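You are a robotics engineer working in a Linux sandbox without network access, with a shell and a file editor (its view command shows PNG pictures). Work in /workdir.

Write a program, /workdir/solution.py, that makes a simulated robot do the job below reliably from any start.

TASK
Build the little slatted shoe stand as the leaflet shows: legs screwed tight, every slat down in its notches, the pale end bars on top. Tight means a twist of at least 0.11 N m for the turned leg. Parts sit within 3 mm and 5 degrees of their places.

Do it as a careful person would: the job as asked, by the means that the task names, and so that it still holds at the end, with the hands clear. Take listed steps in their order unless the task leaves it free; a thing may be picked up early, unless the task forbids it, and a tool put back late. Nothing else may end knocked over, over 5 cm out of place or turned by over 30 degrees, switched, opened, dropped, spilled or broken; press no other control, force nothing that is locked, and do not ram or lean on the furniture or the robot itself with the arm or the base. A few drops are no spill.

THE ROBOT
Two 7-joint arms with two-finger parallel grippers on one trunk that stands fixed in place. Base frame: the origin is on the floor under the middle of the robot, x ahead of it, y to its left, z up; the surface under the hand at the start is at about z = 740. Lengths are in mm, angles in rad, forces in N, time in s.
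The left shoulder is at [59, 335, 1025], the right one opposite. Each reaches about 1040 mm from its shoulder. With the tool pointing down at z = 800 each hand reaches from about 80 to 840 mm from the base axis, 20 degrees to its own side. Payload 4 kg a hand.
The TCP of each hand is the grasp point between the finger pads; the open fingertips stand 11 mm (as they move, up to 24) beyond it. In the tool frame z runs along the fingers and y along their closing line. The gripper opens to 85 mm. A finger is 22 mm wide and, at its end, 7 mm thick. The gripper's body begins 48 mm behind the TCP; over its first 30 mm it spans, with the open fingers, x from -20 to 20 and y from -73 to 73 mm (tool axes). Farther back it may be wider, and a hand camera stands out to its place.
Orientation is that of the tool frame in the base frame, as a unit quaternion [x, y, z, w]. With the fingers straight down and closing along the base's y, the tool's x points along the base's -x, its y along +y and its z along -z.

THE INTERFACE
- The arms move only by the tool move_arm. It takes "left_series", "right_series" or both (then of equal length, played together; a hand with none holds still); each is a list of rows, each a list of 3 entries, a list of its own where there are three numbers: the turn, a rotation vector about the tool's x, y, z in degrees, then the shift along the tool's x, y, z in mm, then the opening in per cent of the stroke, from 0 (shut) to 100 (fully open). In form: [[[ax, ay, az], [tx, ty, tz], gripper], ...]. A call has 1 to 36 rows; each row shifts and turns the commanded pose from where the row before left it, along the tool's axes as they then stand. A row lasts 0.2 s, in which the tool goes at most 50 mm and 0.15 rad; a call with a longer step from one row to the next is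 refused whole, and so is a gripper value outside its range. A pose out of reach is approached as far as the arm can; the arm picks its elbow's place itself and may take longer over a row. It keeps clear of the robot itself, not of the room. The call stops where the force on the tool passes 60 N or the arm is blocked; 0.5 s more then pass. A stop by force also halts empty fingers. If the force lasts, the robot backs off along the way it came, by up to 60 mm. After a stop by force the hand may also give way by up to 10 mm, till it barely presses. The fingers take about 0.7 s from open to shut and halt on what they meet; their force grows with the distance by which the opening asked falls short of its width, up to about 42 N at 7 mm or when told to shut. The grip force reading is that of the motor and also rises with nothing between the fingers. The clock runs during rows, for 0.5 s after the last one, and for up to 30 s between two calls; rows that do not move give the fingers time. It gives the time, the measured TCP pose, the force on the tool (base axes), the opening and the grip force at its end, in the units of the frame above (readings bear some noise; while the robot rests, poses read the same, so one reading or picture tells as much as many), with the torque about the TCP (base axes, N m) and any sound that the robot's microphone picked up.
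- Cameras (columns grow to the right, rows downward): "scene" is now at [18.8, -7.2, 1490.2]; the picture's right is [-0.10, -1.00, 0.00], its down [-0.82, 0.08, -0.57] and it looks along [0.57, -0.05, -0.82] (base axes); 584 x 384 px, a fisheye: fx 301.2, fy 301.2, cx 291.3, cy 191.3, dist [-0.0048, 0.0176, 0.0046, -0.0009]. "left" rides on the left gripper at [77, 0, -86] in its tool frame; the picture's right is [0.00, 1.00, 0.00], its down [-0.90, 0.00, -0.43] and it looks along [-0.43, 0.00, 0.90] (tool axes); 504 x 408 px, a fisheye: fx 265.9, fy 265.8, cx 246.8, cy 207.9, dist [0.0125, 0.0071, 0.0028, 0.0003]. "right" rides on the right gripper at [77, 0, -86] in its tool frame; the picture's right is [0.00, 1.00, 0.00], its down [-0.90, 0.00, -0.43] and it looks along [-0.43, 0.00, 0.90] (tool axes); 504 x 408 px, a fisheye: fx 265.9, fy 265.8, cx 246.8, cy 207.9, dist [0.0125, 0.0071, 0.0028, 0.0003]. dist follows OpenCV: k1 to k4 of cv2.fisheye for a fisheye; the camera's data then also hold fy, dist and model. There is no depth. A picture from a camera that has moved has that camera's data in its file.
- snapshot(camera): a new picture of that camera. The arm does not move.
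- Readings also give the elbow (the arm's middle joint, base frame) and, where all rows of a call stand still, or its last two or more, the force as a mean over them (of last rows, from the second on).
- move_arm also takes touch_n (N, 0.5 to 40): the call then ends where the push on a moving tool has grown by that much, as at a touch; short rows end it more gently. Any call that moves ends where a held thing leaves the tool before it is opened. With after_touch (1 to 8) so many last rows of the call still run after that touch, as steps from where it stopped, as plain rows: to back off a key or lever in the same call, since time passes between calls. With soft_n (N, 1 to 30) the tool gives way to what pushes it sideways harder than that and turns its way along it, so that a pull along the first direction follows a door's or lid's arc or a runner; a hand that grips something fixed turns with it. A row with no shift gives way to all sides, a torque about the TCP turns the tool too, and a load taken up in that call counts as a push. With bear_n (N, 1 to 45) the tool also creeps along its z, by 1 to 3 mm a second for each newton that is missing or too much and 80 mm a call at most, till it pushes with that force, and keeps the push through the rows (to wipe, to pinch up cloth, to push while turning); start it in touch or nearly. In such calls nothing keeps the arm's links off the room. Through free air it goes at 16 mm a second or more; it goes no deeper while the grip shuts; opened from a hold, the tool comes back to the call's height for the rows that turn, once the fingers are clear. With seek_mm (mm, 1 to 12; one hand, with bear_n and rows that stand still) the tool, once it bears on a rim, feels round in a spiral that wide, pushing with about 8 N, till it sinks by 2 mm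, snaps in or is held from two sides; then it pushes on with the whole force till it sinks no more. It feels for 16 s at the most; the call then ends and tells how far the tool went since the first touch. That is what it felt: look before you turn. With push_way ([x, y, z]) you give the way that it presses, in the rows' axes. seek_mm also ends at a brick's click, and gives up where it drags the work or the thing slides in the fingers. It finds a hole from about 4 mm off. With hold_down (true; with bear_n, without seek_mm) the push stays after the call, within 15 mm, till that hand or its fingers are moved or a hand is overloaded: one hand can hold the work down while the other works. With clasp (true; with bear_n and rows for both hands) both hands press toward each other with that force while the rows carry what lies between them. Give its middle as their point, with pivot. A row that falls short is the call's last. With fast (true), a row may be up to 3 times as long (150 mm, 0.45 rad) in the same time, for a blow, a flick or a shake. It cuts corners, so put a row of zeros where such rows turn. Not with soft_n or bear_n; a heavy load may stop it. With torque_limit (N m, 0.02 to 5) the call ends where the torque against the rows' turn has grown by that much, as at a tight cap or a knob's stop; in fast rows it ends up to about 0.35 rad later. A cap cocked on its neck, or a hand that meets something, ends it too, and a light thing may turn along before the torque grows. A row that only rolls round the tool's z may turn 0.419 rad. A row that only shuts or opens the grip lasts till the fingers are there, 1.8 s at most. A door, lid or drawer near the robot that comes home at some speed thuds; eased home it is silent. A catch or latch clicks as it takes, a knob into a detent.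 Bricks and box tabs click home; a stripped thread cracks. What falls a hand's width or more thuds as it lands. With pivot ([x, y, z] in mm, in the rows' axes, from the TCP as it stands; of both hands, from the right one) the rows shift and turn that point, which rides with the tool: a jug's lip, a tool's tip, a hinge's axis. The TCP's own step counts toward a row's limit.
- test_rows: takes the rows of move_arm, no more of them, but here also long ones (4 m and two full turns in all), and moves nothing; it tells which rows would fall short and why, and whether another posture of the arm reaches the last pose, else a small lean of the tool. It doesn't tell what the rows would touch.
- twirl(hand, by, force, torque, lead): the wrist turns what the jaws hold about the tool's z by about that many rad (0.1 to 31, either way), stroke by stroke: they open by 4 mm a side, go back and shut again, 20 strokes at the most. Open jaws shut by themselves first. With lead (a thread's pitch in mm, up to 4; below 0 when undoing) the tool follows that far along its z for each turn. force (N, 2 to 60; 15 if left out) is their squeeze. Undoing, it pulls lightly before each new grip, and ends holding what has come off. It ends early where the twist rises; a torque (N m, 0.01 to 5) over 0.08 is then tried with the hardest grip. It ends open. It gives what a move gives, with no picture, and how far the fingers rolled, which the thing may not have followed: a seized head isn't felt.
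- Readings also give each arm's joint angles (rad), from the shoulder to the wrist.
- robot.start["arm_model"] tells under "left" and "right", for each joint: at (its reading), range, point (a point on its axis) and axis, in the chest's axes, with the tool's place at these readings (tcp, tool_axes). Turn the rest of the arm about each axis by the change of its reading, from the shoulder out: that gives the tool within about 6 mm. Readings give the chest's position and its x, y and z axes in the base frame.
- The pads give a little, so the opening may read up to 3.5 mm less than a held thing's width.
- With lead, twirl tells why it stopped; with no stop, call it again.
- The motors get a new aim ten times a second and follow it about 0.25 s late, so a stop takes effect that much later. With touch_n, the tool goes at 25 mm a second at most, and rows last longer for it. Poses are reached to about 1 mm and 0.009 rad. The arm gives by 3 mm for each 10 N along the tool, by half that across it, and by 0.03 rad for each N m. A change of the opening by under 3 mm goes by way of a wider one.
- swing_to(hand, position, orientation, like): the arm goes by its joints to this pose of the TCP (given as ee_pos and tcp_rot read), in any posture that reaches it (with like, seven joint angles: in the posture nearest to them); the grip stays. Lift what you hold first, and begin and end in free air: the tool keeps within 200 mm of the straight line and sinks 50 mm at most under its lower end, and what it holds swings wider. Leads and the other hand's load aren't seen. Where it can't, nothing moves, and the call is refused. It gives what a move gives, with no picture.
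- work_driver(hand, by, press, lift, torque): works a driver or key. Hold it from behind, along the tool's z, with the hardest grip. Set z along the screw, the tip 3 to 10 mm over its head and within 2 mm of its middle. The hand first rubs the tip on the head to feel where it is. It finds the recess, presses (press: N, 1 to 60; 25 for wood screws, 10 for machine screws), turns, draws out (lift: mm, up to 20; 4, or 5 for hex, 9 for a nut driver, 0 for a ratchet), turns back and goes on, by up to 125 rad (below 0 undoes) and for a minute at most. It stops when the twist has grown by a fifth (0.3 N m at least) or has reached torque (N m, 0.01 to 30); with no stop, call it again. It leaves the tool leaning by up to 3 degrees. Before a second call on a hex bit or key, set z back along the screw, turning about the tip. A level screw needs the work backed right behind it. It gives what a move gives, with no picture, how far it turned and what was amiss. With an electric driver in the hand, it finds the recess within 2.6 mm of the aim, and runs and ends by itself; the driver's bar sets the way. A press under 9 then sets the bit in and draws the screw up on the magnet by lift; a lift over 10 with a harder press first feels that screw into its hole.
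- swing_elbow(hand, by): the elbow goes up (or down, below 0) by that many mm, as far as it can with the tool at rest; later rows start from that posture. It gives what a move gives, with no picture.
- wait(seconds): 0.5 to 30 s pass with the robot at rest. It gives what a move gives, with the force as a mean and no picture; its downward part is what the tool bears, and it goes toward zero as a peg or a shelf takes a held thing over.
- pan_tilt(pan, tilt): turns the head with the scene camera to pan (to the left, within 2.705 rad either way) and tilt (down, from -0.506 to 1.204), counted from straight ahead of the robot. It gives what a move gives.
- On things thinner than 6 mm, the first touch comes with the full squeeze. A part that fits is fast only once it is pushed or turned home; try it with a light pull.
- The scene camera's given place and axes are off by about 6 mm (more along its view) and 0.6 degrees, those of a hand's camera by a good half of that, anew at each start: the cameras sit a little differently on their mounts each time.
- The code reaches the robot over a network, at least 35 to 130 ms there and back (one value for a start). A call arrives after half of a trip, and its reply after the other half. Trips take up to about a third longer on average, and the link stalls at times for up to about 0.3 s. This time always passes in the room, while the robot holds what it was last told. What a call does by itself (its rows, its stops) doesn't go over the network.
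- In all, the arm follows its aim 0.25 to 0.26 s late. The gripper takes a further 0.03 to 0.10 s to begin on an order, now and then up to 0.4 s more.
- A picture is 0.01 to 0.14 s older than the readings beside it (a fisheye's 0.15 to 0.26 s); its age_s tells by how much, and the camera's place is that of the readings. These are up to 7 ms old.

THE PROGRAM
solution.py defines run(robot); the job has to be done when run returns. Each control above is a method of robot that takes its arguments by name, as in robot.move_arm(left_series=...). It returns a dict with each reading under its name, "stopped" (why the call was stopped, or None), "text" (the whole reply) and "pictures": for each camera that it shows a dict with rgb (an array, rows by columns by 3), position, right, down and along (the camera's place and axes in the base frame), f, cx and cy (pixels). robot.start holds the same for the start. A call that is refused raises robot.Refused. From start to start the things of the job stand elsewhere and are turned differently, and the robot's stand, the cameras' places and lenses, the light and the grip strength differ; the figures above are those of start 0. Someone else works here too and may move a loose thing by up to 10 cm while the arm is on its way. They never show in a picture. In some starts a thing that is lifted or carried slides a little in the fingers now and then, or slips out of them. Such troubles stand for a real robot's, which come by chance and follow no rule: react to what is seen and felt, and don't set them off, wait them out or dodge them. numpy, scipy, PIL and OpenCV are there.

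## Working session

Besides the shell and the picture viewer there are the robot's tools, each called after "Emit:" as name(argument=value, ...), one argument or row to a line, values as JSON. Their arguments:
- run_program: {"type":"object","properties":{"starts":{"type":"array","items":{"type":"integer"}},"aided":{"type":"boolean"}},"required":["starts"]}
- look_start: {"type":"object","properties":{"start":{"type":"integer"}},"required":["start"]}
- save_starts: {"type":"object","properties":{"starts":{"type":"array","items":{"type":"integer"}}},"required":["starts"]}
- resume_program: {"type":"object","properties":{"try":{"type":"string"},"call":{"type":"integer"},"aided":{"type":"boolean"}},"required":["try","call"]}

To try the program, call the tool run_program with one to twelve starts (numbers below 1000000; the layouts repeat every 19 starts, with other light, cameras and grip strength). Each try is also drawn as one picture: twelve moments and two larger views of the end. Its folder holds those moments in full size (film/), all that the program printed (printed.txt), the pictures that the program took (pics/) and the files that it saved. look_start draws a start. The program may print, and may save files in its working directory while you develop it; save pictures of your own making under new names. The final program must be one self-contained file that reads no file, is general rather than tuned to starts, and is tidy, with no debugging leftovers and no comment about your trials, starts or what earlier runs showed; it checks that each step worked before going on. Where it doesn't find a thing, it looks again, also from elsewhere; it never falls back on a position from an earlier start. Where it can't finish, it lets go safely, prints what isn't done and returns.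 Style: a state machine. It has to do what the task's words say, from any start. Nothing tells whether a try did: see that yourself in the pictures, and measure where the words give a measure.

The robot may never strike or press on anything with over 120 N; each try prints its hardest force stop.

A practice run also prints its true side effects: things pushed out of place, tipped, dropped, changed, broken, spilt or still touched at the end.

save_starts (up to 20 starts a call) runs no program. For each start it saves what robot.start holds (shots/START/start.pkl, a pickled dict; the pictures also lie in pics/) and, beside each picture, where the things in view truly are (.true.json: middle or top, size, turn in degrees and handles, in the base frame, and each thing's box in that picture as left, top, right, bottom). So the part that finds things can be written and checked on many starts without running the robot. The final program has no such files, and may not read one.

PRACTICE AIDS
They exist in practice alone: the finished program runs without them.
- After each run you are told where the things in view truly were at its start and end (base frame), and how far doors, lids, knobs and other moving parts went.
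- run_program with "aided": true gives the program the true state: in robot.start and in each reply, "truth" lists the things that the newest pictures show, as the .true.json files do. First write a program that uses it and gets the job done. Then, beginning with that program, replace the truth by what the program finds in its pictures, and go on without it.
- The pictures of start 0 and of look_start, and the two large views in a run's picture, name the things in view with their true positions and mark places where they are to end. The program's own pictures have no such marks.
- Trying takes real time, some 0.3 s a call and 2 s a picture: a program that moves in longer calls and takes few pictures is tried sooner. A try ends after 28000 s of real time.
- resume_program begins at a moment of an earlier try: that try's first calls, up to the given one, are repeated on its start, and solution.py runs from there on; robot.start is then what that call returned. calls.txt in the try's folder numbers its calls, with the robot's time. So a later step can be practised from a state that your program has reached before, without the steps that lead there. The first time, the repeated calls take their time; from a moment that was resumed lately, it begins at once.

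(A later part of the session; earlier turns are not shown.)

```bash
cd /workdir; cat src/c_scene.py
```

```text
# ------------------------------------------------------------------------------------------ scene

@dataclass(eq=False)
class Place:
    """Where a part belongs, counted from the frame."""
    name: str
    shape: Shape
    pose: np.ndarray
    depth: float                # how far the part sinks from where it could catch on a rim
    seated: np.ndarray = None   # the pose in which the part was seen there


def leaflet_steps():
    shoulder = BLOCK_TOP + LEG_SHOULDER
    dowel = LEG_LENGTH - LEG_SHOULDER
    across = np.pi / 2
    return [
        [Place(f"lower slat {i + 1}", SLAT, pose(x, 0, 7 - NOTCH_DEPTH, across), NOTCH_DEPTH)
         for i, x in enumerate(LOWER_NOTCHES)],
        [Place(f"leg {i + 1}", LEG, pose(x, y, BLOCK_TOP), STUD_TOP - BLOCK_TOP) for i, (x, y) in enumerate(STUDS)],
        [Place(f"rail {i + 1}", RAIL, pose(0, y, shoulder + 11, np.pi * (y > 0)), dowel)
         for i, y in enumerate((STUD_Y, -STUD_Y))],
        [Place(f"upper slat {i + 1}", SLAT, pose(x, 0, shoulder + 22 + 7 - NOTCH_DEPTH, across), NOTCH_DEPTH)
         for i, x in enumerate(UPPER_NOTCHES)],
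        [Place(f"end bar {i + 1}", BAR, pose(x, 0, shoulder + 22 + 6.5, across), dowel - 22)
         for i, x in enumerate((-STUD_X, STUD_X))]]


def tidied(shape, T):
    """Of the poses that look the same, the one with z most upward; a lying leg gets its x upward."""
    if shape is LEG:
        return T @ pose(yaw=np.arctan2(T[2, 1], T[2, 0]) if tilt_of(T) > deg(20) else -yaw_of(T))
    return T @ pose(roll=np.pi) if shape is not RAIL and T[2, 2] < 0 else T


def overlap(one, other):
    """The share of a thing that lies well inside another."""
    if norm(one.middle - other.middle) > norm(one.shape.half) + norm(other.shape.half):
        return 0.0
    points = apply(inverse(other.pose) @ one.pose, np.vstack([one.shape.skin, one.shape.core]))
    return (box_distance(points, other.shape.bulk).min(1) < -2.5).mean()


class Scene:
    """What is known of the table: the furniture, the stand so far and the loose parts."""

    def __init__(self, frame, mat):
        self.frame, self.mat, self.leaflet = Thing(FRAME, frame), Thing(MAT, mat), Thing(LEAFLET, mat)
        self.steps = leaflet_steps()
        self.places = [place for step in self.steps for place in step]
        self.loose = []
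        self.suspects = []      # parts that the last search may have seen, each with its merit
        self.blocked = []       # points of the mat where a part could not be set down

    def built(self, *shapes):
        return [Thing(place.shape, self.frame.pose @ place.seated) for place in self.places
                if place.seated is not None and (place.shape in shapes or not shapes)]

    def finished(self, shift):
        """The table as it will be in the end, if the frame is drawn by this shift."""
        scene = Scene(shifted(self.frame.pose, *shift), self.mat.pose)
        for place in scene.places:
            place.seated = place.pose
        return scene

    def things(self, *but):
        return [thing for thing in (self.frame, self.leaflet, *self.built(), *self.loose) if thing not in but]

    def open_places(self):
        """The places still empty in the first step of the leaflet that isn't done."""
        empty = ([place for place in step if place.seated is None] for step in self.steps)
        return next((places for places in empty if places), [])

    def missing(self, shape):
        needed = sum(place.shape is shape and place.seated is None for place in self.places)
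        return needed - sum(thing.shape is shape for thing in self.loose)

    def all_found(self, held=None):
        return sum(self.missing(shape) for shape in PARTS) <= (held is not None)

    def ceiling(self):
        """The height that things may reach whose places aren't known: a standing leg, or a part on the stand."""
        return self.frame.pose[2, 3] + LEG_LENGTH + 22 if self.built(LEG) else MAT_Z + LEG_LENGTH

    def ground(self, points, margin=2.0):
        """The height of the mat or the table under these points; before the table's edge it is lower."""
        local = apply(inverse(self.mat.pose), points)
        on_mat = (np.abs(local[..., :2]) < MAT.half[:2] + margin).all(-1)
        return np.where(on_mat, MAT_Z, np.where(local[..., 1] < TABLE_TOP[1, 1] + RIM + margin, TABLE_Z, TABLE_Z - 20))

    def from_stand(self, part):
        """How far a part lies outside the room that the stand takes up."""
        return box_distance(apply(inverse(self.frame.pose), part.skin), FOOTPRINT).min()

    def astray(self, part):
        """Whether a part lies in the stand or on other things, with one end or altogether."""
        raised = part.middle[2] - part.rest_height > MAT_Z + 4
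        return (raised or self.from_stand(part) < -10) and not self.on_stud(part)

    def clash(self, part, shifts, but=None):
        """By how much a part gets into other things when it is moved by any of these shifts."""
        others = [thing for thing in self.things(part, but, self.leaflet)
                  if norm((thing.middle - part.middle)[:2]) < norm(thing.shape.half) + norm(part.shape.half) + 120]
        return max(max(overlap(part.moved(shift), other) for shift in shifts) - overlap(part, other)
                   for other in others) if others else 0.0

    def way_out(self, part, but=None):
        """The least shift after which nothing keeps a part from being lifted; None if there is none."""
        across = unit(np.cross(part.axis, (0, 0, 1)))
        ways = [way for way in (part.axis, -part.axis, across, -across) if way[2] > -0.05]
        shifts = [np.zeros(3)] + [length * way for length in (15, 30, 45, 60) for way in ways]
        for allowed, shift in itertools.product((0.004, 0.03), shifts):
            if self.clash(part, [shift / 2, *(shift + (0, 0, z) for z in range(0, 200, 10))], but) <= allowed:
                return shift
        return None

    def chart(self, cell):
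        corners = apply(self.mat.pose, box_skin([TABLE_TOP], 1e4))[:, :2]
        return Chart(corners.min(0) - 30, corners.max(0) + 30, cell)

    def cloud(self, but, near, radius):
        """The points on all things that lie within the radius of a place."""
        clouds = [thing.skin for thing in self.things(but)
                  if norm(thing.middle - near) < radius + norm(thing.shape.half)]
        points = np.vstack([np.zeros((0, 3)), *clouds])
        return points[norm(points - near, axis=1) < radius]

    def heights(self, chart, things, margin):
        """A map of the things' heights, spread by the margin."""
        image = np.zeros(chart.grid.shape[:2], np.float32)
        for thing in things:
            points = thing.skin
            np.maximum.at(image, chart.cells(points), points[:, 2])
        size = 2 * int(np.ceil(margin / chart.cell)) + 1
        return cv2.dilate(image, cv2.getStructuringElement(cv2.MORPH_ELLIPSE, (size, size)))

    # Measuring the stand

    def target(self, place):
        """The pose that a part has to take; an upper slat goes where the rails' notches are seen to be."""
        T, rails = self.frame.pose @ place.pose, self.built(RAIL)
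        if place.shape is RAIL:         # a little outward on its dowels, which leaves the slats more room
            return T @ pose(y=-0.4)
        if place.shape is SLAT and len(rails) == 2:
            near, far = (apply(rail.pose, (side * place.pose[0, 3], 0, 0)) for side, rail in zip((-1, 1), rails))
            return pose(*(near + far)[:2] / 2, T[2, 3], np.arctan2(*(near - far)[1::-1]))
        return T

    def locate_stand(self, views, in_front=()):
        """Fits the frame with its legs and rails; tells whether it was found, or None if the views can't tell."""
        riders = [Thing(place.shape, place.seated) for place in self.places
                  if place.seated is not None and place.shape in (LEG, RAIL)]
        others = [*in_front, *self.built(SLAT, BAR), *self.loose]
        for shift, turn, passes in ((3, 1, FINE), (10, 4, (("rgb", 12), *WIDE))):
            found = fit(views, FRAME, self.frame.pose, slack((shift, shift, 0.01), (0.01, 0.01, turn)), others, passes, riders)
            if found.good(0.6, 25) or found.good(0.5, 150):
                self.frame.pose = found.pose
                return True
        return False if found.count > 100 and found.score < 0.35 else None

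    def search_stand(self, views):
        """Looks for the stand farther from where it was; tells whether it was found."""
        before = self.frame.pose
        chart = Chart(before[:2, 3] - 330, before[:2, 3] + 330, 3.0)
        image = chart.hull(views, [view.clear for view in views], "red", before[2, 3])
        for x, y, yaw in chart.matches(image, STAND_TEMPLATE, 0.4, 4):
            self.frame.pose = pose(x, y, before[2, 3], yaw + np.pi * (np.cos(yaw - yaw_of(before)) < 0))
            if self.locate_stand(views):
                return True
        self.frame.pose = before
        return False

    def locate_built(self, views, place, freedom, in_front=()):
        """Fits the part at a place, beginning where it was last seen or else where it belongs."""
        seated, place.seated = place.seated, None
        others = [*in_front, *self.things()]
        place.seated = seated
        guess = self.target(place) if seated is None else self.frame.pose @ seated
        return fit(views, place.shape, guess, freedom, others, FINE)

    def locate_rails(self, views, in_front):
        """Follows the rails, which have a little play on their dowels."""
        for place in self.places:
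            if place.shape is RAIL and place.seated is not None:
                found = self.locate_built(views, place, slack((0.7, 0.7, 0.3), (0.3, 0.1, 0.3)), in_front)
                if found.good(0.6, 60):
                    self.seat(place, found.pose)

    def seat(self, place, T):
        """Records a part at its place if this pose is near enough to it."""
        error = to_twist(inverse(self.frame.pose @ place.pose) @ T)
        if norm(error[:2]) > 2.4 or abs(error[2]) > 3.0 or norm(error[3:]) > deg(4):
            return False
        place.seated = place.pose if place.shape is LEG else place.pose @ pose(*error[:2], yaw=error[5])
        return True

    def exposed_places(self):
        """The filled places on which no later part has been put, or over which none lies."""
        first = 3 if any(place.seated is not None for place in self.steps[3]) else 2 if self.built(RAIL) else 0
        return [place for step in self.steps[first:] for place in step if place.seated is not None]

    def still_seated(self, views, place):
        """Only a clear view of the place counts against the part."""
        found = self.locate_built(views, place, SEATED[place.shape is LEG])
        if found.good(0.75, 120) and place.shape is not LEG:
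            return self.seat(place, found.pose)
        return found.count < 120 or found.score > 0.3

    def on_stud(self, thing):
        """The open place on whose stud this leg stands, if any."""
        return next((place for place in self.open_places() if place.shape is thing.shape is LEG
                     and norm((thing.pose - self.target(place))[:3, 3]) < 9 and tilt_of(thing.pose) < deg(10)), None)

    def claim_places(self, views):
        """Looks for parts that lie at open places. A leg there still counts as loose, until it is tight."""
        for place in self.open_places():
            lying = [thing for thing in self.loose if norm(thing.middle - apply(self.target(place), place.shape.centre)) < 9]
            others = [thing for thing in self.things() if thing not in lying]
            found = fit(views, place.shape, self.target(place), SEATED[place.shape is LEG], others, FINE)
            if found.good(0.65, 60) and (place.shape is LEG or self.seat(place, found.pose)):
                self.loose = [thing for thing in self.loose if thing not in lying]
                if place.shape is LEG:
                    self.loose.append(Thing(LEG, found.pose, sum(thing.failures for thing in lying)))

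    # Finding the loose parts

    def measure(self, views, thing, guesses, freedom, passes=COARSE):
        """Fits a part in the few views that show most of it from near by."""
        others = self.things(thing)
        points = apply(guesses[0], thing.shape.edges[::5, :3])

        def worth(view):
            seen = view.shows(view.project(points)) & ~view.hidden(points, others)
            return seen.mean() / norm(view.eye - points.mean(0)) ** 2

        chosen = sorted(views, key=worth, reverse=True)[:4]
        fits = [fit(chosen, thing.shape, guess, freedom, others, passes) for guess in guesses]
        fits = sorted(fits, key=lambda each: each.weight)[-3:]
        return max((self.rested(chosen, thing.shape, each, others) for each in fits), key=lambda each: each.weight)

    def rested(self, views, shape, found, others):
        """Fits again with the part flat, if it lies nearly so and its middle is over the highest ground under it."""
        T = found.pose
        points = apply(T, shape.skin)
        ground, level = self.ground(points, -2.0), self.ground(apply(T, shape.centre), -2.0)
        axis = np.eye(3)[np.abs(T[2, :3]).argmax()]
        up = axis * np.sign(T[2, :3])
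        if not found.good(0.4):
            return found
        if ground.max() > level or points[:, 2].min() > level + 5 or T[2, :3] @ up < 0.97:
            sunk = np.clip((ground - points[:, 2]).max() - 0.5, 0, 3)
            return Fit(shifted(T, z=sunk), found.score, found.count)
        T = T @ from_twist(np.r_[0, 0, 0, np.cross(up, T[2, :3])])
        T = shifted(T, z=level - apply(T, shape.skin)[:, 2].min())
        return fit(views, shape, T, slack(2.05 - 2 * axis, 0.05 + 2 * axis), others, FINE)

    def suspect(self, views, shape, guesses, freedom, passes=COARSE):
        """Fits a part that may lie at one of these guesses. A plain case is taken at once, a doubtful one noted."""
        thing = Thing(shape, guesses[0])
        if self.missing(shape) <= 0 or any(overlap(thing, other) > 0.3 for other in self.things()):
            return
        found = self.measure(views, thing, guesses, freedom, passes)
        if found.good(0.5) and not found.good(0.85):
            thing.pose = found.pose
            slid = [thing.moved(shift * thing.axis).pose for shift in (0, -12, -6, 6, 12)]
            found = max(found, self.measure(views, thing, slid, freedom / 2, WIDE[1:]), key=lambda each: each.score)
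        thing.pose = tidied(shape, found.pose)
        if found.good(0.5, 50) and thing.skin[:, 2].min() > TABLE_Z - 4:
            self.suspects.append((found.score - self.objections(views, thing), thing))
            self.adopt(0.8)

    def adopt(self, least):
        """Takes the suspects with at least this merit into the scene, the best first, as far as they have room."""
        for merit, thing in sorted(self.suspects, key=lambda suspect: -suspect[0]):
            if merit >= least and self.missing(thing.shape) > 0:
                if all(overlap(thing, other) < 0.06 for other in self.things()):
                    self.loose.append(thing)

    def objections(self, views, thing):
        """What speaks against a part: that the views show another colour there or no table, or that it floats."""
        core, others, rim = apply(thing.pose, thing.shape.core), self.things(thing), self.rim()
        wrong, outside = [], []
        for view in views:
            pixels = view.project(core)
            pixels = pixels[view.shows(pixels) & ~view.hidden(core, others)]
            if len(pixels):
                wrong += list(sample(view.maps[thing.shape.colour], pixels) < 0.4)
                outside += list(sample(view.region(rim).astype(np.float32), pixels) < 0.5)
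        usual = 0.08 if thing.shape in (LEG, BAR) else 0.01
        if not wrong:
            return 1.0
        return 1.5 * max(np.mean(wrong) - usual, 0) + 0.3 * max(np.mean(outside) - 0.35, 0) + 0.15 * self.floats(thing)

    def floats(self, thing):
        """Whether a part lacks anything to rest on, on one side of its middle or the other."""
        points = thing.skin
        room = points[:, 2] - self.ground(points)
        for other in self.things(thing):
            room = np.minimum(room, box_distance(apply(inverse(other.pose), points), other.shape.bulk).min(1))
        places = (points[room < 4] - thing.middle)[:, :2] @ thing.axis[:2]
        return not places.min(initial=np.inf) < 10 or not places.max(initial=-np.inf) > -10

    def rim(self):
        corners = [(*TABLE_TOP[ends, [0, 1]], TABLE_Z - MAT_Z) for ends in ([0, 0], [1, 0], [1, 1], [0, 1])]
        return apply(self.mat.pose, np.vstack(polygon(corners, 40)[::-1])[:, :3])

    def masks(self, views, colour=None):
        """For each view, the part of it that shows the table inside its rim and nothing known (of this colour)."""
        known = [thing for thing in self.things() if colour is None or thing.shape.colour in (colour, None)]
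        return [view.shadow(known) & view.region(self.rim()) for view in views]

    def find_standing_legs(self, views, chart):
        masks = self.masks(views)
        image = known_mean([chart.hull(views, masks, "red", MAT_Z + z, 2) for z in (20, 40, 60, 80)], 2)
        for x, y, _ in chart.matches(image * self.on_table(chart), POST_TEMPLATE, 0.3, 14, turns=1):
            guess = pose(x, y, self.ground((x, y, 0)))
            self.suspect(views, LEG, [guess], slack((8, 8, 4), (2, 2, 0.01)))

    def find_lying(self, views, chart, shape, length, width, attitudes, floor):
        fuse = chart.mean if shape is BAR else chart.hull
        image = fuse(views, self.masks(views), shape.colour, MAT_Z + 5)
        for x, y, yaw in chart.matches(image, stick_template(length, width), floor, self.missing(shape) + 6):
            guesses = [self.laid(shape, pose(x, y, 0, yaw) @ attitude @ pose(*-shape.centre)) for attitude in attitudes]
            self.suspect(views, shape, guesses, slack(6, (12, 4, 5)) if shape is not LEG else slack(8, (5, 5, 0.01)))

    def find_fallen(self, views, shape):
        """Looks for a part in any pose, also on other things, by the colour that they don't account for."""
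        chart = self.chart(5.0)
        levels = np.arange(TABLE_Z + 5, TABLE_Z + 250, chart.cell)
        masks = self.masks(views, shape.colour)
        hull = np.array([chart.hull(views, masks, shape.colour, z, 2) for z in levels])
        space = Space(chart, levels, np.nan_to_num(3 * hull - 2) * self.on_table(chart))
        for middle, axis in space.sticks(LEG_SHOULDER if shape is LEG else 2 * shape.half[0], self.missing(shape) + 2):
            aligned = pose(*middle, np.arctan2(axis[1], axis[0]), -np.arcsin(axis[2]))
            guesses = [aligned @ pose(x) @ attitude for x in (0, -14, 14) for attitude in FALLEN[shape]]
            self.suspect(views, shape, guesses, slack(8, (5, 5, 0.01) if shape is LEG else (15, 5, 5)))

    def find_on_stand(self, views, shape):
        """Looks for a part that lies about level on the stand, by the edges that the stand doesn't account for."""
        middle = self.frame.middle
        chart = Chart(middle[:2] - 280, middle[:2] + 280, 2.0)
        views = sorted(views, key=lambda view: norm(view.eye - middle))[:12]
        masks = [view.off_edges([thing for thing in self.things(self.leaflet) if self.from_stand(thing) < 100])
                 for view in views]
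        length, width, height = (LEG_SHOULDER, 28, 14) if shape is LEG else 2 * shape.half
        decks = {round(thing.skin[:, 2].max()) for thing in self.built()} | {round(self.frame.pose[2, 3])}
        for z in decks:
            image = chart.mean(views, masks, "edge", z + height)
            image *= np.abs(apply(inverse(self.frame.pose), np.dstack([chart.grid, image]))[..., 1]) < 130
            for x, y, yaw in chart.matches(image, outline_template(length, width), 0.15, 3):
                level = pose(x, y, z + (height if shape is LEG else height / 2), yaw)
                guesses = [level @ attitude for attitude in FALLEN[shape] if shape is LEG or abs(attitude[2, 2]) > 0.9]
                self.suspect(views, shape, guesses, slack(5, (4, 4, 0.01) if shape is LEG else (10, 4, 4)), WIDE)

    def find_at_places(self, views):
        """Looks for parts that lie askew at open places."""
        for place in self.open_places():
            if place.shape is not LEG:
                guesses = [shifted(self.target(place), z=z) @ pose(roll=deg(roll))
                           for z, roll in ((5, 0), (3, 12), (3, -12), (place.depth, 0))]
                self.suspect(views, place.shape, guesses, slack(4, (8, 4, 3)), WIDE)

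    def find_strays(self, views):
        """Looks in all ways for the parts that don't simply lie on the table, and takes the likeliest."""
        self.find_at_places(views)
        for shape, search in itertools.product(PARTS, (self.find_fallen, self.find_on_stand)):
            if self.missing(shape) > 0:
                search(views, shape)
        self.adopt(0.66)

    def on_table(self, chart):
        local = apply(inverse(self.mat.pose), np.dstack([chart.grid, chart.grid[..., 0] * 0]))
        return ((local > TABLE_TOP[0]) & (local < TABLE_TOP[1])).all(-1)

    def laid(self, shape, T, margin=2.0):
        """The pose moved up or down until the part rests at the ground's mean height."""
        points = apply(T, shape.skin)
        return shifted(T, z=self.ground(points, margin).mean() - points[:, 2].min())

    def refresh(self, view, part):
        """Measures a part from near by; tells whether it and the things round it are still there."""
        turns = attitudes((0, 180), (0, 180)) if part.shape is RAIL else [np.eye(4)]
        found = self.measure([view], part, [part.pose @ turn for turn in turns], STILL[part.shape is LEG], COARSE[1:])
        if not found.good(0.6):
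            return False
        part.pose = found.pose
        if part.shape is SLAT and tilt_of(part.pose) < deg(5):      # its rounded edges each show as two
            part.pose = fit([view], SLAT, part.pose, slack((1, 1, 0.01), (0.01, 0.01, 1)), self.things(part), OUTLINE).pose
        return True

    def settle(self, view, part):
        """Takes a part that has just been set down back into the scene; a tipped one has fallen over."""
        T, shape = part.pose, part.shape
        guesses = [T]
        if shape is not LEG and abs(T[2, 1]) > 0.3:
            roll = np.arctan2(T[2, 1], T[2, 2])
            flat = T @ pose(roll=np.trunc(roll / (np.pi / 2)) * np.pi / 2 - roll)
            guesses = [self.laid(shape, shifted(flat, *(shift * unit(T[:2, 1])))) for shift in (-16, -8, 0, 8, 16)]
        found = self.measure([view], part, guesses, slack(5, (3, 3, 0.01 if shape is LEG else 5)))
        if found.good(0.6):
            part.pose = tidied(shape, found.pose)
            self.loose.append(part)
        return found.good(0.6)

    def find_parts(self, views):
        """Checks the parts known so far against new views, and looks for all others."""
        for thing in list(self.loose):
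            found = self.measure(views, thing, [thing.pose], STILL[thing.shape is LEG], FINE)
            thing.pose = tidied(thing.shape, found.pose)
            if not found.good(0.55, 50):
                self.loose.remove(thing)
        chart, self.suspects = self.chart(2.0), []
        if self.missing(LEG) > 0:
            self.find_standing_legs(views, chart)
        for shape, length, width, attitudes, floor in LYING:
            if self.missing(shape) > 0:
                self.find_lying(views, chart, shape, length, width, attitudes, floor)
        self.adopt(0.72)


def attitudes(yaws, rolls, pitch=0):
    return [pose(yaw=deg(yaw), pitch=deg(pitch), roll=deg(roll)) for yaw in yaws for roll in rolls]


SEATED = {False: slack(2.0, (1.5, 1.5, 1.5)), True: slack((1, 1, 3), (0.5, 0.5, 0.01))}
STILL = {False: slack(2.5, (3, 1.5, 2)), True: slack(2.5, (1.5, 1.5, 0.01))}
LYING = [(RAIL, 334, 28, attitudes((0, 180), (0, 15, -15, 90, -90, 180)), 0.5),
         (SLAT, 133, 26, attitudes((0,), (0, 25, -25, 90)), 0.5),
         (BAR, 154, 28, attitudes((0,), (0, 25, -25, 90)), 0.3),
         (LEG, 117, 26, [turn @ pose(21) @ pose(pitch=np.pi / 2) for turn in attitudes((0, 180), (0,))], 0.5),
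         (SLAT, 133, 16, attitudes((0,), (90, 0, 25, -25)), 0.35)]
FALLEN = {SLAT: attitudes((0,), (0, 35, -35, 90)), BAR: attitudes((0,), (0, 35, -35, 90)),
          RAIL: attitudes((0, 180), (0, 45, -45, 90, -90, 135, -135, 180)),
          LEG: [turn @ pose(pitch=np.pi / 2) @ pose(z=-LEG_SHOULDER / 2) for turn in attitudes((0, 180), (0,))]}


def find_mat(views, near):
    chart = Chart(near[:2] - (500, 750), near[:2] + (500, 750), 6.0)
    image = chart.mean(views, [view.clear for view in views], "table", TABLE_Z)
    guesses = [pose(x, y, MAT_Z, yaw) for x, y, yaw in chart.matches(image, MAT_TEMPLATE, 0.2, 1, turns=36)]
    guesses.append(pose(near[0], near[1], MAT_Z, np.pi / 2))
    passes = [("colour", reach) for reach in (30, 20, 10, 5, 3)]
    fits = [fit(views, MAT, guess, slack((40, 40, 0.01), (0.01, 0.01, 4)), passes=passes) for guess in guesses]
    return max(fits, key=lambda each: each.score)
```

```bash
cd /workdir; cat src/d_arm.py
```

```text
# ------------------------------------------------------------------------------------------- arms

STROKE = 85.0
UPPER_ARM, FOREARM = 421.0, 314.0
WRIST_LENGTH = 309.5        # from the wrist's centre to the TCP
WRIST_BEND = 2.0            # at its stop
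FULL_REACH = 730.0          # from the shoulder to the wrist's centre
EASY_REACH = 712.0
DOWN = pose(pitch=np.pi)
MAT_AREA = np.stack(np.meshgrid(np.arange(280, 800, 12.0), np.arange(-450, 450, 12.0), [MAT_Z]), -1).reshape(-1, 3)


class Mishap(Exception):
    """A step did not go as planned."""


def pointing(x, y, z, yaw, lean=0.0, roll=0.0):
    """A tool pose from angles in degrees; at yaw 0 it points down with its camera toward the robot."""
    return pose(x, y, z, deg(yaw)) @ DOWN @ pose(pitch=deg(lean), roll=deg(roll))


class Link:
    """The robot with its latest readings."""

    def __init__(self, robot):
        self.robot, self.readings = robot, dict(robot.start)
        self.mounts = {}

    def call(self, name, **arguments):
        try:
            reply = getattr(self.robot, name)(**arguments)
        except self.robot.Refused as refusal:
            raise Mishap(f"{name} was refused: {refusal}")
        self.readings.update(reply)
        return reply

    def view(self, camera, tool=None, width=None):
        picture = self.call("snapshot", camera=camera)["pictures"][camera]
        return View(picture, camera, self.mounts.get(camera, np.eye(4)), MAT_AREA, tool, width)


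class Arm:
    """One arm: its readings, the pose that it was last told (aim) and the part in its fingers."""

    def __init__(self, link, name):
        self.link, self.name = link, name
        self.side = 1 if name == "left" else -1
        shoulder = link.readings["arm_model"][name]["point"][1]
        self.shoulder = link.readings["chest position"] + np.array(shoulder) @ link.readings["chest axes"]
        self.opening = STROKE
        self.held = None        # a Thing whose pose is counted from the tool
        self.take_bearings()

    def read(self, name):
        return np.array(self.link.readings[f"{self.name}_{name}"], float)

    @property
    def width(self):
        return float(self.read("width"))

    @property
    def tool(self):
        result = pose(*self.read("ee_pos"))
        result[:3, :3] = Rotation.from_quat(self.read("tcp_rot")).as_matrix()
        return result

    def view(self):
        return self.link.view(self.name, self.tool, self.width)

    def take_bearings(self):
        """After a move that the robot ended itself, the aim is known only as well as the tool follows it."""
        self.aim = self.tool

    def sharpen_aim(self):
        """In free air the tool scatters round the true aim, so each reading there refines it."""
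        self.aim = self.aim @ from_twist(np.repeat((0.45, 0.2), 3) * to_twist(inverse(self.aim) @ self.tool))

    # Reach

    def wrist(self, tools):
        """The way from the shoulder to the wrist's centre."""
        return tools[..., :3, 3] - WRIST_LENGTH * tools[..., :3, 2] - self.shoulder

    def stretch(self, tools):
        """How far the arm reaches out. A wrist bent to its stop counts as the full reach."""
        way = self.wrist(tools)
        length = norm(way, axis=-1)
        cosine = (FOREARM ** 2 + length ** 2 - UPPER_ARM ** 2) / (2 * FOREARM * length)
        rise = np.arcsin(way[..., 2] / length) - np.arccos(np.clip(cosine, -1, 1))      # of the forearm
        outward = (unit(way[..., :2]) * tools[..., :2, 2]).sum(-1)
        bend = np.arccos(np.clip(np.cos(rise) * outward + np.sin(rise) * tools[..., 2, 2], -1, 1))
        return np.maximum(length, FULL_REACH + 300 * (bend - WRIST_BEND))

    def bearing(self, tools):
        """About which way the forearm points, seen from above."""
        way = self.wrist(tools)
        return np.arctan2(way[..., 1], way[..., 0]) - self.side * deg(10)

    def roll_joint(self, tools):
        """About where the last joint stands at these poses; beyond its stop the elbow has to swing out."""
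        yaw = np.arctan2(-tools[..., 1, 0] - tools[..., 0, 1], tools[..., 1, 1] - tools[..., 0, 0])
        return (self.side * (self.bearing(tools) - yaw) + deg(340)) % (2 * np.pi) - deg(160)

    def strain(self, tools):
        """How awkward these poses are for the arm; infinite where it can't take them."""
        stretch, joint = self.stretch(tools), np.degrees(self.roll_joint(tools))
        tilt = np.degrees(np.arccos(np.clip(-tools[..., 2, 2], -1, 1)))
        cost = np.maximum(stretch - 680, 0) / 12 + np.maximum(np.abs(joint) - 150, 0) / 10 + tilt / 12
        possible = (stretch < EASY_REACH + 8) & (tilt < 62) & (joint > -150) & (joint < 190)
        possible &= (norm(self.wrist(tools), axis=-1) > 265) & (self.side * tools[..., 1, 3] > -280)
        return np.where(possible, cost, np.inf)

    def overturned(self):
        """Whether the upper arm has swung over the shoulder, where its joints soon come to their ends."""
        first, second, third = self.read("joint angles")[:3]
        return second < 0 or max(abs(first), abs(third)) > 2.0

    def within_reach(self, tool, reach=EASY_REACH):
        """The pose, drawn toward the shoulder if it lies too far out."""
        inward = unit(self.shoulder[:2] - tool[:2, 3])
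        while self.stretch(tool) > reach:
            tool = shifted(tool, *(4 * inward))
        return tool

    # Motion

    def between(self, start, goal, step, turn):
        """Poses from the start to the goal that turn the way which the last joint allows."""
        def split(tool, joint):
            x, y, z, w = Rotation.from_matrix((tool @ DOWN)[:3, :3]).as_quat()
            expected = self.bearing(tool) + self.side * (np.pi - joint)
            yaw = expected + (2 * np.arctan2(z, w) - expected + np.pi) % (2 * np.pi) - np.pi
            return np.r_[tool[:3, 3], yaw, to_twist(pose(yaw=-yaw) @ tool @ DOWN)[3:]]

        first, last = split(start, self.read("joint angles")[6]), split(goal, self.roll_joint(goal))
        change = last - first
        if norm(to_twist(inverse(start) @ goal)[3:]) < 0.2 and norm(change[:3]) < 120:
            change[3] = (change[3] + np.pi) % (2 * np.pi) - np.pi
        count = int(np.ceil(max(norm(change[:3]) / step, (abs(change[3]) + norm(change[4:])) / turn, 1)))
        return [pose(*at[:4]) @ from_twist(np.r_[0, 0, 0, at[4:]]) @ DOWN
                for at in first + np.linspace(0, 1, count + 1)[1:, None] * change]

    def rows(self, start, poses):
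        twists = [to_twist(inverse(a) @ b) for a, b in zip([start, *poses], poses)]
        return [[np.degrees(each[3:]).tolist(), each[:3].tolist(), 100 * self.opening / STROKE] for each in twists]

    def play(self, poses, **options):
        """Runs through the poses, a row for each; tells whether a touch ended that early."""
        for first in range(0, len(poses), 36):
            start, batch = self.aim, poses[first:first + 36]
            reply = self.link.call("move_arm", **{f"{self.name}_series": self.rows(start, batch)}, **options)
            stopped = reply["stopped"] or ("out of reach" in reply["text"] and "out of reach")
            touched = bool(stopped) and "as much as was asked" in stopped
            self.aim = batch[-1]
            if touched:
                way = unit(batch[-1][:3, 3] - start[:3, 3])
                self.aim = shifted(self.aim, *(way * ((self.tool - self.aim)[:3, 3] @ way)))
            elif stopped:
                self.take_bearings()
            self.check_hold()
            if touched:
                return True
            if stopped:
                raise Mishap(f"the {self.name} arm: {stopped}")
        return False

    def check_hold(self):
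        if self.held and self.width < 5:
            lost, self.held = self.held, None
            raise Mishap(f"the {lost.shape.name} slipped out of the {self.name} hand")

    def move(self, *goals, step=40.0, wary=False):
        """Goes straight from goal to goal and eases into the last; if wary, it is slow and stops at a touch."""
        poses = [self.aim]
        for goal in goals:
            if np.abs(goal - poses[-1]).max() > 1e-6:
                change = to_twist(inverse(poses[-1]) @ goal)
                count = int(np.ceil(max(norm(change[:3]) / step, norm(change[3:]) / 0.14)))
                poses += [poses[-1] @ from_twist(change * (i + 1) / count) for i in range(count)]
        if len(poses) > 1:
            back = to_twist(inverse(poses[-1]) @ poses[-2])
            poses[-1:] = [poses[-1] @ from_twist(back * share) for share in (0.45, 0.15, 0.04, 0.0)]
        if self.play(poses[1:] or poses, **({"touch_n": 8.0} if wary else {})):
            self.move(shifted(self.aim, z=40))
            raise Mishap(f"the {self.name} hand met something on its way")
        self.sharpen_aim()

    def rise(self, height):
        """Goes straight up by this much, or as far as the arm reaches."""
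        poses = [shifted(self.aim, z=z) for z in np.linspace(0, height, 7)]
        self.move(next((tool for tool in poses[::-1] if self.stretch(tool) < FULL_REACH - 3), self.aim), step=12.0)

    def creep(self, goal, step):
        self.play(self.between(self.aim, goal, step, 0.1))
        self.sharpen_aim()

    def swing(self, goal):
        """Goes to the goal by the joints, into the plain posture with the elbow up."""
        plain = [-self.side * self.bearing(goal), 0.4, 0.0, 1.4, 0.0, 1.3, self.roll_joint(goal)]
        self.link.call("swing_to", hand=self.name, position=goal[:3, 3].tolist(), like=[float(q) for q in plain],
                       orientation=Rotation.from_matrix(goal[:3, :3]).as_quat().tolist())
        self.take_bearings()
        self.check_hold()

    def feel(self, goal, force, step=2.0):
        """Goes slowly to the goal; tells whether it touched something on the way."""
        return self.play(self.between(self.aim, goal, step, 0.02), touch_n=force)

    def feel_down(self, goal, force, step=2.0):
        """The same for a goal straight below, over which the tool first sets itself exactly."""
        above = shifted(goal, z=(self.aim - goal)[2, 3])
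        return self.play([above, *self.between(above, goal, step, 0.02)], touch_n=force)

    def glide(self, *goals):
        """Goes very slowly from goal to goal, without cutting the corners."""
        poses = [self.aim]
        for goal in goals:
            poses += [*self.between(poses[-1], goal, 1.0, 0.025), goal]
        self.play(poses[1:])

    def grip(self, opening):
        self.opening = min(opening, STROKE)
        self.play([self.aim])
```

```bash
cd /workdir; cat src/e_planner.py
```

```text
# --------------------------------------------------------------------------------------- planning

LOOK_HEIGHT = 70.0      # of the tool over a grasp, for the last look at the part
HOVER = 9.0             # of a part over the rim of its place
RELEASE = 5.0           # by which the fingers open to let go


# A slat's way into its notches, where the walls guide it. Each stage tells how far the slat's lowest corner is
# moved toward its end and toward its side, and by how many degrees the slat is pitched and rolled about it.
ENTRY = [(-3.0, -2.2, 2.2, 13),     # one end rests on its notch's floor, the other on the rim
         (1.5, -2.2, 2.2, 13),      # slid against the notch's back
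         (2.0, -2.2, 0, 13),        # the other end is down too
         (1.2, 1.0, 0, 9.5),        # slid against the notches' sides
         (1.2, 1.5, 0, 6),
         (1.0, 1.0, 0, 0)]          # flat


def entering(target, stage, end, side):
    """A slat's pose at a stage of its entry; end and side are the signs of its lowest corner."""
    along, across, pitch, roll = stage
    corner = SLAT.half * (end, side, -1)
    tilt = pose(end * along, side * across, 0, 0, end * deg(pitch), -side * deg(roll))
    return target @ pose(*corner) @ tilt @ pose(*-corner)


def leg_grasps(toppled):
    """At its shoulder, from where it can be stood up and screwed on; a lying leg also round its belly."""
    grasps = []
    for yaw, lean in itertools.product(range(0, 360, 180 if toppled else 30), (0, 15, -15, 30, -30, 45, -45, 55, -55)):
        tip = pose(0, 0, LEG_SHOULDER - 10, deg(yaw)) @ DOWN @ pose(pitch=deg(lean))
        grasps.append((tip @ pose(z=-14 if abs(lean) < 40 else -19), abs(lean) / 15))
    for yaw, lean in itertools.product((0, 180) if toppled else (), (90, -90, 70, -70, 110, -110, 125, -125)):
        grasps.append((pose(0, 0, 65, deg(yaw)) @ DOWN @ pose(pitch=deg(lean)) @ pose(z=-17), abs(abs(lean) - 90) / 15))
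    return grasps


def stick_grasps(shape, attitude):
    """Across a slat, rail or bar: at several places, leans and depths."""
    grasps, half = [], np.abs(attitude[:3, :3] @ shape.half)
    spread, above = (22.0, 7.0) if shape is RAIL else (12.0, 3.0)
    for yaw, lean, offset, rise in itertools.product((0, 180), range(-30, 31, 10), range(-3, 4), (0, 2.5, 5, 9, 13)):
        tip = above + rise + 11 * np.sin(deg(abs(lean))) - half[2]
        if tip < half[2] - 3:
            tool = inverse(attitude) @ pose(offset * spread, 0, tip, deg(yaw)) @ DOWN @ pose(pitch=deg(lean))
            tool = tool @ pose(z=-24)
            sees_end_face = shape is SLAT and abs(apply(tool, CAMERA)[0]) > half[0]
            grasps.append((tool, abs(lean) / 12 + abs(offset) ** 1.3 * 0.7 + rise / 1.5 + 1.5 * sees_end_face))
    return grasps


def grasps_of(part):
    """Tool poses on a part, counted from the part, and a cost for each."""
    grasps = leg_grasps(part.toppled) if part.shape is LEG else stick_grasps(part.shape, part.attitude)
    return np.array([tool for tool, _ in grasps]), np.array([cost for _, cost in grasps])


def like_turns(shape, T):
    """The turns about the vertical after which a part at this pose fills the same place."""
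    return [0.0] if Thing(shape, T).toppled else shape.turns


@dataclass
class Plan:
    arm: Arm
    part: Thing
    grasp: np.ndarray       # the tool's pose, counted from the part
    opening: float
    target: np.ndarray      # the part's pose at its place or at a free spot
    turn: float             # about the vertical, to the one of its like poses that the part takes there
    place: Place            # None at a free spot


@dataclass
class Drag:
    arm: Arm
    part: Thing
    tool: np.ndarray        # with the shut fingertips on the part
    shift: np.ndarray


class Planner:
    """Chooses parts, hands and grasps, and finds ways over the table."""

    def __init__(self, scene, arms):
        self.scene, self.arms = scene, arms
        self.known = {}     # what has been worked out for parts and their grasps, while the scene stays the same

    def gap(self, tool, width, but=None):
        """The least room that the hand has at this pose."""
        skin = apply(tool, hand_skin(round(width)))
        skin = skin[skin[:, 2] < MAT_Z + 10]
        room = (skin[:, 2] - self.scene.ground(skin)).min(initial=10.0) + 1.0
        if room < 0:
            return room
        points = self.scene.cloud(but, apply(tool, (0, 0, -130)), 240)
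        points = apply(inverse(tool), points[points[:, 2] > tool[2, 3] - 50])
        distances = box_distance(points[(np.abs(points[:, :2]) < (115, 83)).all(1)], hand_boxes(width))
        distances[:, 4:] -= 3.0     # all but the fingers' ends keep further off
        return min(room, distances.min(initial=np.inf))

    def opening(self, tool, part, spares=(22, 14, 9, 6)):
        """The widest opening that leaves room round the fingers on a part, and its cost."""
        if self.gap(tool, part.grip_width, part) > 2.0:
            for rank, spare in enumerate(spares):
                if self.gap(tool, part.grip_width + spare, part) > min(spare / 3, 3.0):
                    return part.grip_width + spare, 0.7 * rank
        return None, np.inf

    def way_out(self, part):
        if part not in self.known:
            self.known[part] = self.scene.way_out(part) if part in self.scene.loose else np.zeros(3)
        return self.known[part]

    def pick_opening(self, part, index, tool):
        """The same for one of the part's grasps, if the way down to it is free too."""
        if (part, index) not in self.known:
            opening, cost = self.opening(tool, part)
            out = self.way_out(part)
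            way = [((0, 0, 35), opening), ((0, 0, LOOK_HEIGHT), STROKE), ((0, 0, 2 * LOOK_HEIGHT), STROKE),
                   (out, part.grip_width)]
            free = opening and out is not None and all(self.gap(shifted(tool, *at), width, part) > 0 for at, width in way)
            self.known[part, index] = (opening, cost) if free else (None, np.inf)
        return self.known[part, index]

    def entry_side(self, arm, target, grasp):
        """The side toward which a slat is best rolled on its entry; None if the hand can do neither."""
        costs = {}
        for side in (-1, 1):
            first = np.array([entering(target, ENTRY[0], end, side) @ grasp for end in (-1, 1)])
            strain = arm.strain(shifted(first, z=NOTCH_DEPTH + HOVER)).max()
            gap = self.gap(shifted(entering(target, ENTRY[3], 1, side) @ grasp, z=1.5), 2 * SLAT.half[1])
            if strain < np.inf and gap > -0.5:
                costs[side] = strain - 2 * min(gap, 3.0)
        return min(costs, key=costs.get, default=None)

    def pick_costs(self, part, arm):
        """The part's grasps and what each costs this arm, with a little chance in it once a grasp has failed."""
        grasps, costs = grasps_of(part)
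        picks = part.pose @ grasps
        costs = costs + arm.strain(picks) + part.failures * np.random.default_rng(part.failures).uniform(1, 3, len(costs))
        costs += 3 * ramp(arm.stretch(shifted(picks, z=220)), EASY_REACH, FULL_REACH + 15)   # to clear the stand
        return grasps, np.where(arm.stretch(shifted(picks, z=LOOK_HEIGHT)) < FULL_REACH - 4, costs, np.inf)

    def options(self, parts, goals, active):
        """All plans that are within reach, each with its cost and the number of its grasp, the cheapest first."""
        options = []
        for part, arm in itertools.product(parts, self.arms):
            grasps, costs = self.pick_costs(part, arm)
            for target, place in goals:
                for turn in like_turns(part.shape, target):
                    puts = shifted(turned(target, turn) @ grasps, z=HOVER + (place.depth if place else 0))
                    total = costs + arm.strain(puts) + (arm is not active) + norm(part.middle[:2] - target[:2, 3]) / 150
                    total += np.abs(arm.roll_joint(puts) - arm.roll_joint(part.pose @ grasps)) / 2
                    if place and part.shape is LEG:     # it is screwed on with the tool on its axis
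                        total[grasps[:, 2, 2] > -0.999] = np.inf
                    options += [(total[i], i, Plan(arm, part, grasps[i], None, target, turn, place))
                                for i in np.flatnonzero(total < np.inf)]
        return sorted(options, key=lambda option: option[0])

    def can_put(self, plan):
        grasp = pose(yaw=plan.turn) @ plan.grasp
        if self.opening(turned(plan.target, plan.turn) @ plan.grasp, plan.part, (RELEASE,))[0] is None:
            return False
        return not (plan.place and plan.part.shape is SLAT) or bool(self.entry_side(plan.arm, plan.target, grasp))

    def plan(self, parts, goals, active=None):
        """The cheapest way to bring one of the parts to one of the goals, each a pose and its place or None."""
        best, limit, misfits = None, np.inf, 0
        for cost, index, plan in self.options(parts, goals, active):
            if cost >= limit or misfits > 300:
                break
            plan.opening, extra = self.pick_opening(plan.part, index, plan.part.pose @ plan.grasp)
            if cost + extra < limit:
                if self.can_put(plan):
                    best, limit = plan, cost + extra
                else:
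                    misfits += 1
        return best

    def can_take(self, part, spare=6, but=None, tries=None):
        """Whether some hand reaches the part and has room to grasp it."""
        grasps, costs = grasps_of(part)[0], np.min([self.pick_costs(part, arm)[1] for arm in self.arms], axis=0)
        picks = (part.pose @ grasps[i] for i in np.argsort(costs)[:tries] if costs[i] < np.inf)
        return any(self.gap(pick, part.grip_width + spare, but or part) > min(spare / 3, 4.0) for pick in picks)

    def free_spots(self, part, near, attitude=np.eye(4), rooms=(30, 14, 5)):
        """Poses on the mat with room all round for this part: the roomiest first, then the nearest to a place."""
        scene, chart, shape = self.scene, self.scene.chart(5.0), part.shape
        taken = np.dstack([scene.heights(chart, scene.things(part), room) > 0 for room in rooms])
        yaws = (90, 0) if shape in (SLAT, BAR) else (0,) if shape is LEG and attitude[2, 2] > 0.5 else (0, 90, 180, 270)
        spots = []
        for x, y, yaw in itertools.product(range(-420, 421, 30), range(-240, 261, 25), yaws):
            spot = scene.laid(shape, scene.mat.pose @ pose(x, y, 0, deg(yaw)) @ attitude, np.inf)
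            points = apply(spot, shape.skin[::3])
            tightness = taken[chart.cells(points)].any(0).sum()
            blocked = any(norm(spot[:2, 3] - point[:2]) < 70 for point in scene.blocked)
            if tightness < len(rooms) and not blocked and scene.ground(points, -8.0).min() == MAT_Z:
                spots.append((1000 * tightness + norm(spot[:2, 3] - near[:2]), spot))
        return [spot for _, spot in sorted(spots, key=lambda each: each[0])]

    def tipped(self, part, spot):
        """The pose at a spot from which a part that lies on its side falls a quarter turn toward upright."""
        turns = part.quarter_turns
        half = part.shape.half[[2, 1] if turns % 2 else [1, 2]]
        roll = -turns * np.pi / 2 + np.sign(turns) * (np.arctan2(*half) + deg(12))
        return self.scene.laid(part.shape, spot @ pose(roll=roll), np.inf)

    def before_stand(self):
        return self.scene.frame.middle[:2] * (1, 0.5) - (170, 0)

    def plan_tidying(self, strays, active):
        """Takes away one of the parts that have fallen on the stand or on other parts, the highest first."""
        for part in sorted(strays, key=lambda each: 30 * each.failures - each.middle[2]):
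            found = part.failures < 4 and self.plan_relay(part, self.before_stand(), [], active)
            if found:
                return found
        return None

    def plan_building(self, parts, goals, active):
        """Brings one of the parts to one of the goals, or else a step nearer to that."""
        found = self.plan([part for part in parts if not (part.quarter_turns or part.toppled)], goals, active)
        for part in sorted(parts, key=lambda each: norm(each.middle - self.scene.frame.middle) + 200 * each.failures):
            near = part.middle if part.quarter_turns else self.before_stand()
            found = found or self.plan_relay(part, near, goals, active)
        return found

    def plan_relay(self, part, near, goals, active):
        """Moves a part to a free spot, from which it can be brought to one of the goals or turned further upright."""
        if self.way_out(part) is None or not self.can_take(part):
            return None
        spots = self.free_spots(part, near)[:120:3]
        for spot in spots:
            found = self.plan([part], [(self.tipped(part, spot) if part.quarter_turns else spot, None)], active)
            if found and (part.quarter_turns or not goals or self.plan([Thing(part.shape, spot)], goals)):
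                return found
        if part.toppled or part.quarter_turns:      # it has to lie in another place or direction first
            ends = [(spot if part.toppled else self.tipped(part, spot), None) for spot in spots[::4]]
            for spot in self.free_spots(part, near, part.attitude)[:200:3]:
                found = self.plan([Thing(part.shape, spot)], ends) and self.plan([part], [(spot, None)], active)
                if found:
                    return found
        return None

    def plan_clearing(self, shape, shift, active):
        """Moves a part out of the frame's way, or from where the stand would come to hem it in before its turn."""
        scene, ahead = self.scene, Planner(self.scene.finished(shift), self.arms)

        def in_way(part, room):
            distance = ahead.scene.from_stand(part)
            return (distance < min(room, scene.from_stand(part) - 1)
                    or distance < 100 and part.shape is not shape and not ahead.can_take(part, 30, tries=25))

        for part in scene.loose:
            if not (part.quarter_turns or part.toppled) and part.failures < 3 and in_way(part, 8):
                spots = (spot for spot in self.free_spots(part, part.middle, rooms=[30])
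                         if not in_way(Thing(part.shape, spot), 40))
                found = self.plan([part], [(spot, None) for spot in itertools.islice(spots, 8)], active)
                if found:
                    return found
        return None

    def plan_put_away(self, arm, failures):
        """Finds a free spot for the part that the hand holds, however it holds it."""
        part, grasp = Thing(arm.held.shape, arm.tool @ arm.held.pose, failures), inverse(arm.held.pose)
        untilted = Thing(part.shape, DOWN @ arm.held.pose).attitude
        for attitude in (np.eye(4), untilted):
            for spot in self.free_spots(part, part.middle, attitude):
                tools = {turn: turned(spot, turn) @ grasp for turn in like_turns(part.shape, spot)}
                strains = {turn: arm.strain(shifted(tool, z=HOVER)) for turn, tool in tools.items()}
                turn = min(strains, key=strains.get)
                if strains[turn] < np.inf and self.gap(tools[turn], arm.width + RELEASE) > 0:
                    return Plan(arm, part, grasp, arm.width + RELEASE, spot, turn, None)
        return None

    def plan_drag(self, parts):
        """Finds how to draw a part that is hemmed in, under the shut fingertips, to where a hand can take it."""
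        scene = self.scene
        parts = [part for part in parts if part.shape is not LEG or part.toppled]
        for length, part, angle in itertools.product((20, 35, 55, 80, 120), parts, range(0, 360, 30)):
            shift = length * unit(pose(yaw=deg(angle))[:3, :3] @ part.axis * (1, 1, 0))
            moved = part.moved(shift)
            if scene.ground(moved.middle, -25.0) < TABLE_Z or overlap(moved, scene.leaflet) > 0:
                continue
            if scene.clash(part, np.linspace(0.1, 1, 6)[:, None] * shift) > 0.004 or not self.can_take(moved, 14, part, 60):
                continue
            found = scene.way_out(moved, part) is not None and self.drag_by(part, shift)
            if found:
                return found
        return None

    def drag_by(self, part, shift):
        """Where and how a hand can press on a part to draw it by this shift."""
        length, drags = part.shape.half.max(), []
        for arm, yaw, lean, share in itertools.product(self.arms, range(0, 360, 30), (0, 20, -20, 35, -35),
                                                       (0, 0.4, -0.4, 0.8, -0.8)):
            x, y, z = part.middle + share * length * part.axis
            tool = pointing(x, y, z + part.rest_height, yaw, lean)
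            tool = tool @ pose(11 * np.sign(tool[2, 0]) * (lean != 0), 0, -fingertip(0))    # with the tips' lower edge
            drags.append((arm.strain(shifted(tool, z=30)) + arm.strain(shifted(tool, *shift)) + 8 * abs(share),
                          Drag(arm, part, tool, shift)))
        way = [(0, 0, 0), shift / 2, shift, (0, 0, 70), (0, 0, 140), shift + (0, 0, 70), shift + (0, 0, 140)]
        return next((drag for cost, drag in sorted(drags, key=lambda each: each[0])
                     if cost < np.inf and all(self.gap(shifted(drag.tool, *at), 0, part) > 1 for at in way)), None)

    def stud_stretches(self, shift):
        """How far the nearer arm has to reach for each leg, if the frame is drawn by this shift."""
        frame = shifted(self.scene.frame.pose, *shift)
        tools = np.array([frame @ pose(x, y, BLOCK_TOP + LEG_SHOULDER + 25) @ DOWN for x, y in STUDS])
        return np.min([arm.stretch(tools) for arm in self.arms], axis=0)

    def frame_shift(self, leeway, obstacles):
        """The least shift of the frame that brings all studs within easy reach, as far as there is room."""
        frame = self.scene.frame.pose
        points = np.vstack([thing.skin for thing in (self.scene.leaflet, *obstacles)])
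        points = points[box_distance(apply(inverse(frame), points), FOOTPRINT)[:, 0] < leeway + 10]

        def gap(shift):
            return box_distance(apply(inverse(shifted(frame, *shift)), points), FOOTPRINT).min(initial=np.inf)

        def cost(shift):
            return max(self.stud_stretches(shift).max() - (EASY_REACH - 4), 0) + 0.01 * norm(shift) + 2 * shift.any()

        least = min(gap((0, 0)), 8.0)
        shifts = np.array(list(itertools.product(range(-40, 1, 4), range(-40, 41, 4))), float)
        return min((shift for shift in shifts if norm(shift) <= max(leeway, 0) and min(gap(shift), gap(shift / 2)) >= least),
                   key=cost)

    def frame_grasp(self):
        """The hand and its grasp for drawing the frame, if possible at the end with the farthest stud; or None."""
        frame, end = self.scene.frame, STUDS[self.stud_stretches((0, 0)).argmax()][0]
        options = []
        for arm, x, yaw in itertools.product(self.arms, (end, -end), (-90, 90)):
            grasp = pose(x, 0, -13, deg(yaw)) @ DOWN @ pose(z=-24)
            cost = arm.strain(shifted(frame.pose @ grasp, z=LOOK_HEIGHT)) + 50 * (x != end)
            if cost < np.inf and self.gap(frame.pose @ grasp, 38, frame) > 2:
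                options.append((cost, (arm, grasp)))
        return min(options, key=lambda option: option[0], default=(0, None))[1]

    def ways(self, arm, goal, floor):
        """Ways on which the hand and its part clear all things, the roomiest first, each with its margin."""
        scene, chart = self.scene, self.scene.chart(5.0)
        points = hand_skin(round(max(arm.width, arm.opening)))
        if arm.held:
            points = np.vstack([points, arm.held.skin])
        legs = [thing for thing in scene.loose if thing.shape is LEG and not thing.toppled]
        straight = [arm.aim, *arm.between(arm.aim, goal, 35.0, 0.135)]
        bow = np.sin(np.linspace(0, np.pi, len(straight)))[:, None] * unit(arm.shoulder[:2] - goal[:2, 3])
        for round_legs, margin, over in ((110, 25, 20), (40, 20, 15), (10, 8, 8)):
            heights = np.maximum(scene.heights(chart, scene.things(), margin), scene.heights(chart, legs, round_legs))
            heights = np.maximum(heights, max(floor, MAT_Z))
            for detour in (0, 80, 160):
                poses = np.array([shifted(tool, *(detour * way)) for tool, way in zip(straight, bow)])
                clouds = [apply(tool, points) for tool in poses]
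                z = poses[:, 2, 3] + [max((heights[chart.cells(each)] + over - each[:, 2]).max(), 0) for each in clouds]
                z = np.max([z, np.r_[z[1:], z[-1]], np.r_[z[0], z[:-1]]], axis=0)
                poses[:, 2, 3] = np.minimum(np.maximum.accumulate(z), np.maximum.accumulate(z[::-1])[::-1])
                yield poses, margin

    def route(self, arm, goal, floor=0.0):
        """Poses that lift the hand over all things and bring it straight down to the goal, as far as it reaches."""
        reach, too_far = max(FULL_REACH - 3, arm.stretch(arm.aim) + 1, arm.stretch(goal) + 1), []
        for poses, margin in self.ways(arm, goal, floor):
            if arm.stretch(poses).max() < reach:
                return [*poses, goal]
            too_far.append((arm.stretch(poses).max() - reach - margin / 2, poses))
        excess, poses = min(too_far, key=lambda way: way[0])
        if excess > 0 and not floor:
            raise Mishap(f"the {arm.name} arm has no free way to its goal")
        poses = [*arm.between(arm.aim, poses[0], 20.0, 0.1), *poses[1:], *arm.between(poses[-1], goal, 20.0, 0.1)]
        return [arm.within_reach(tool, reach) for tool in poses]
```

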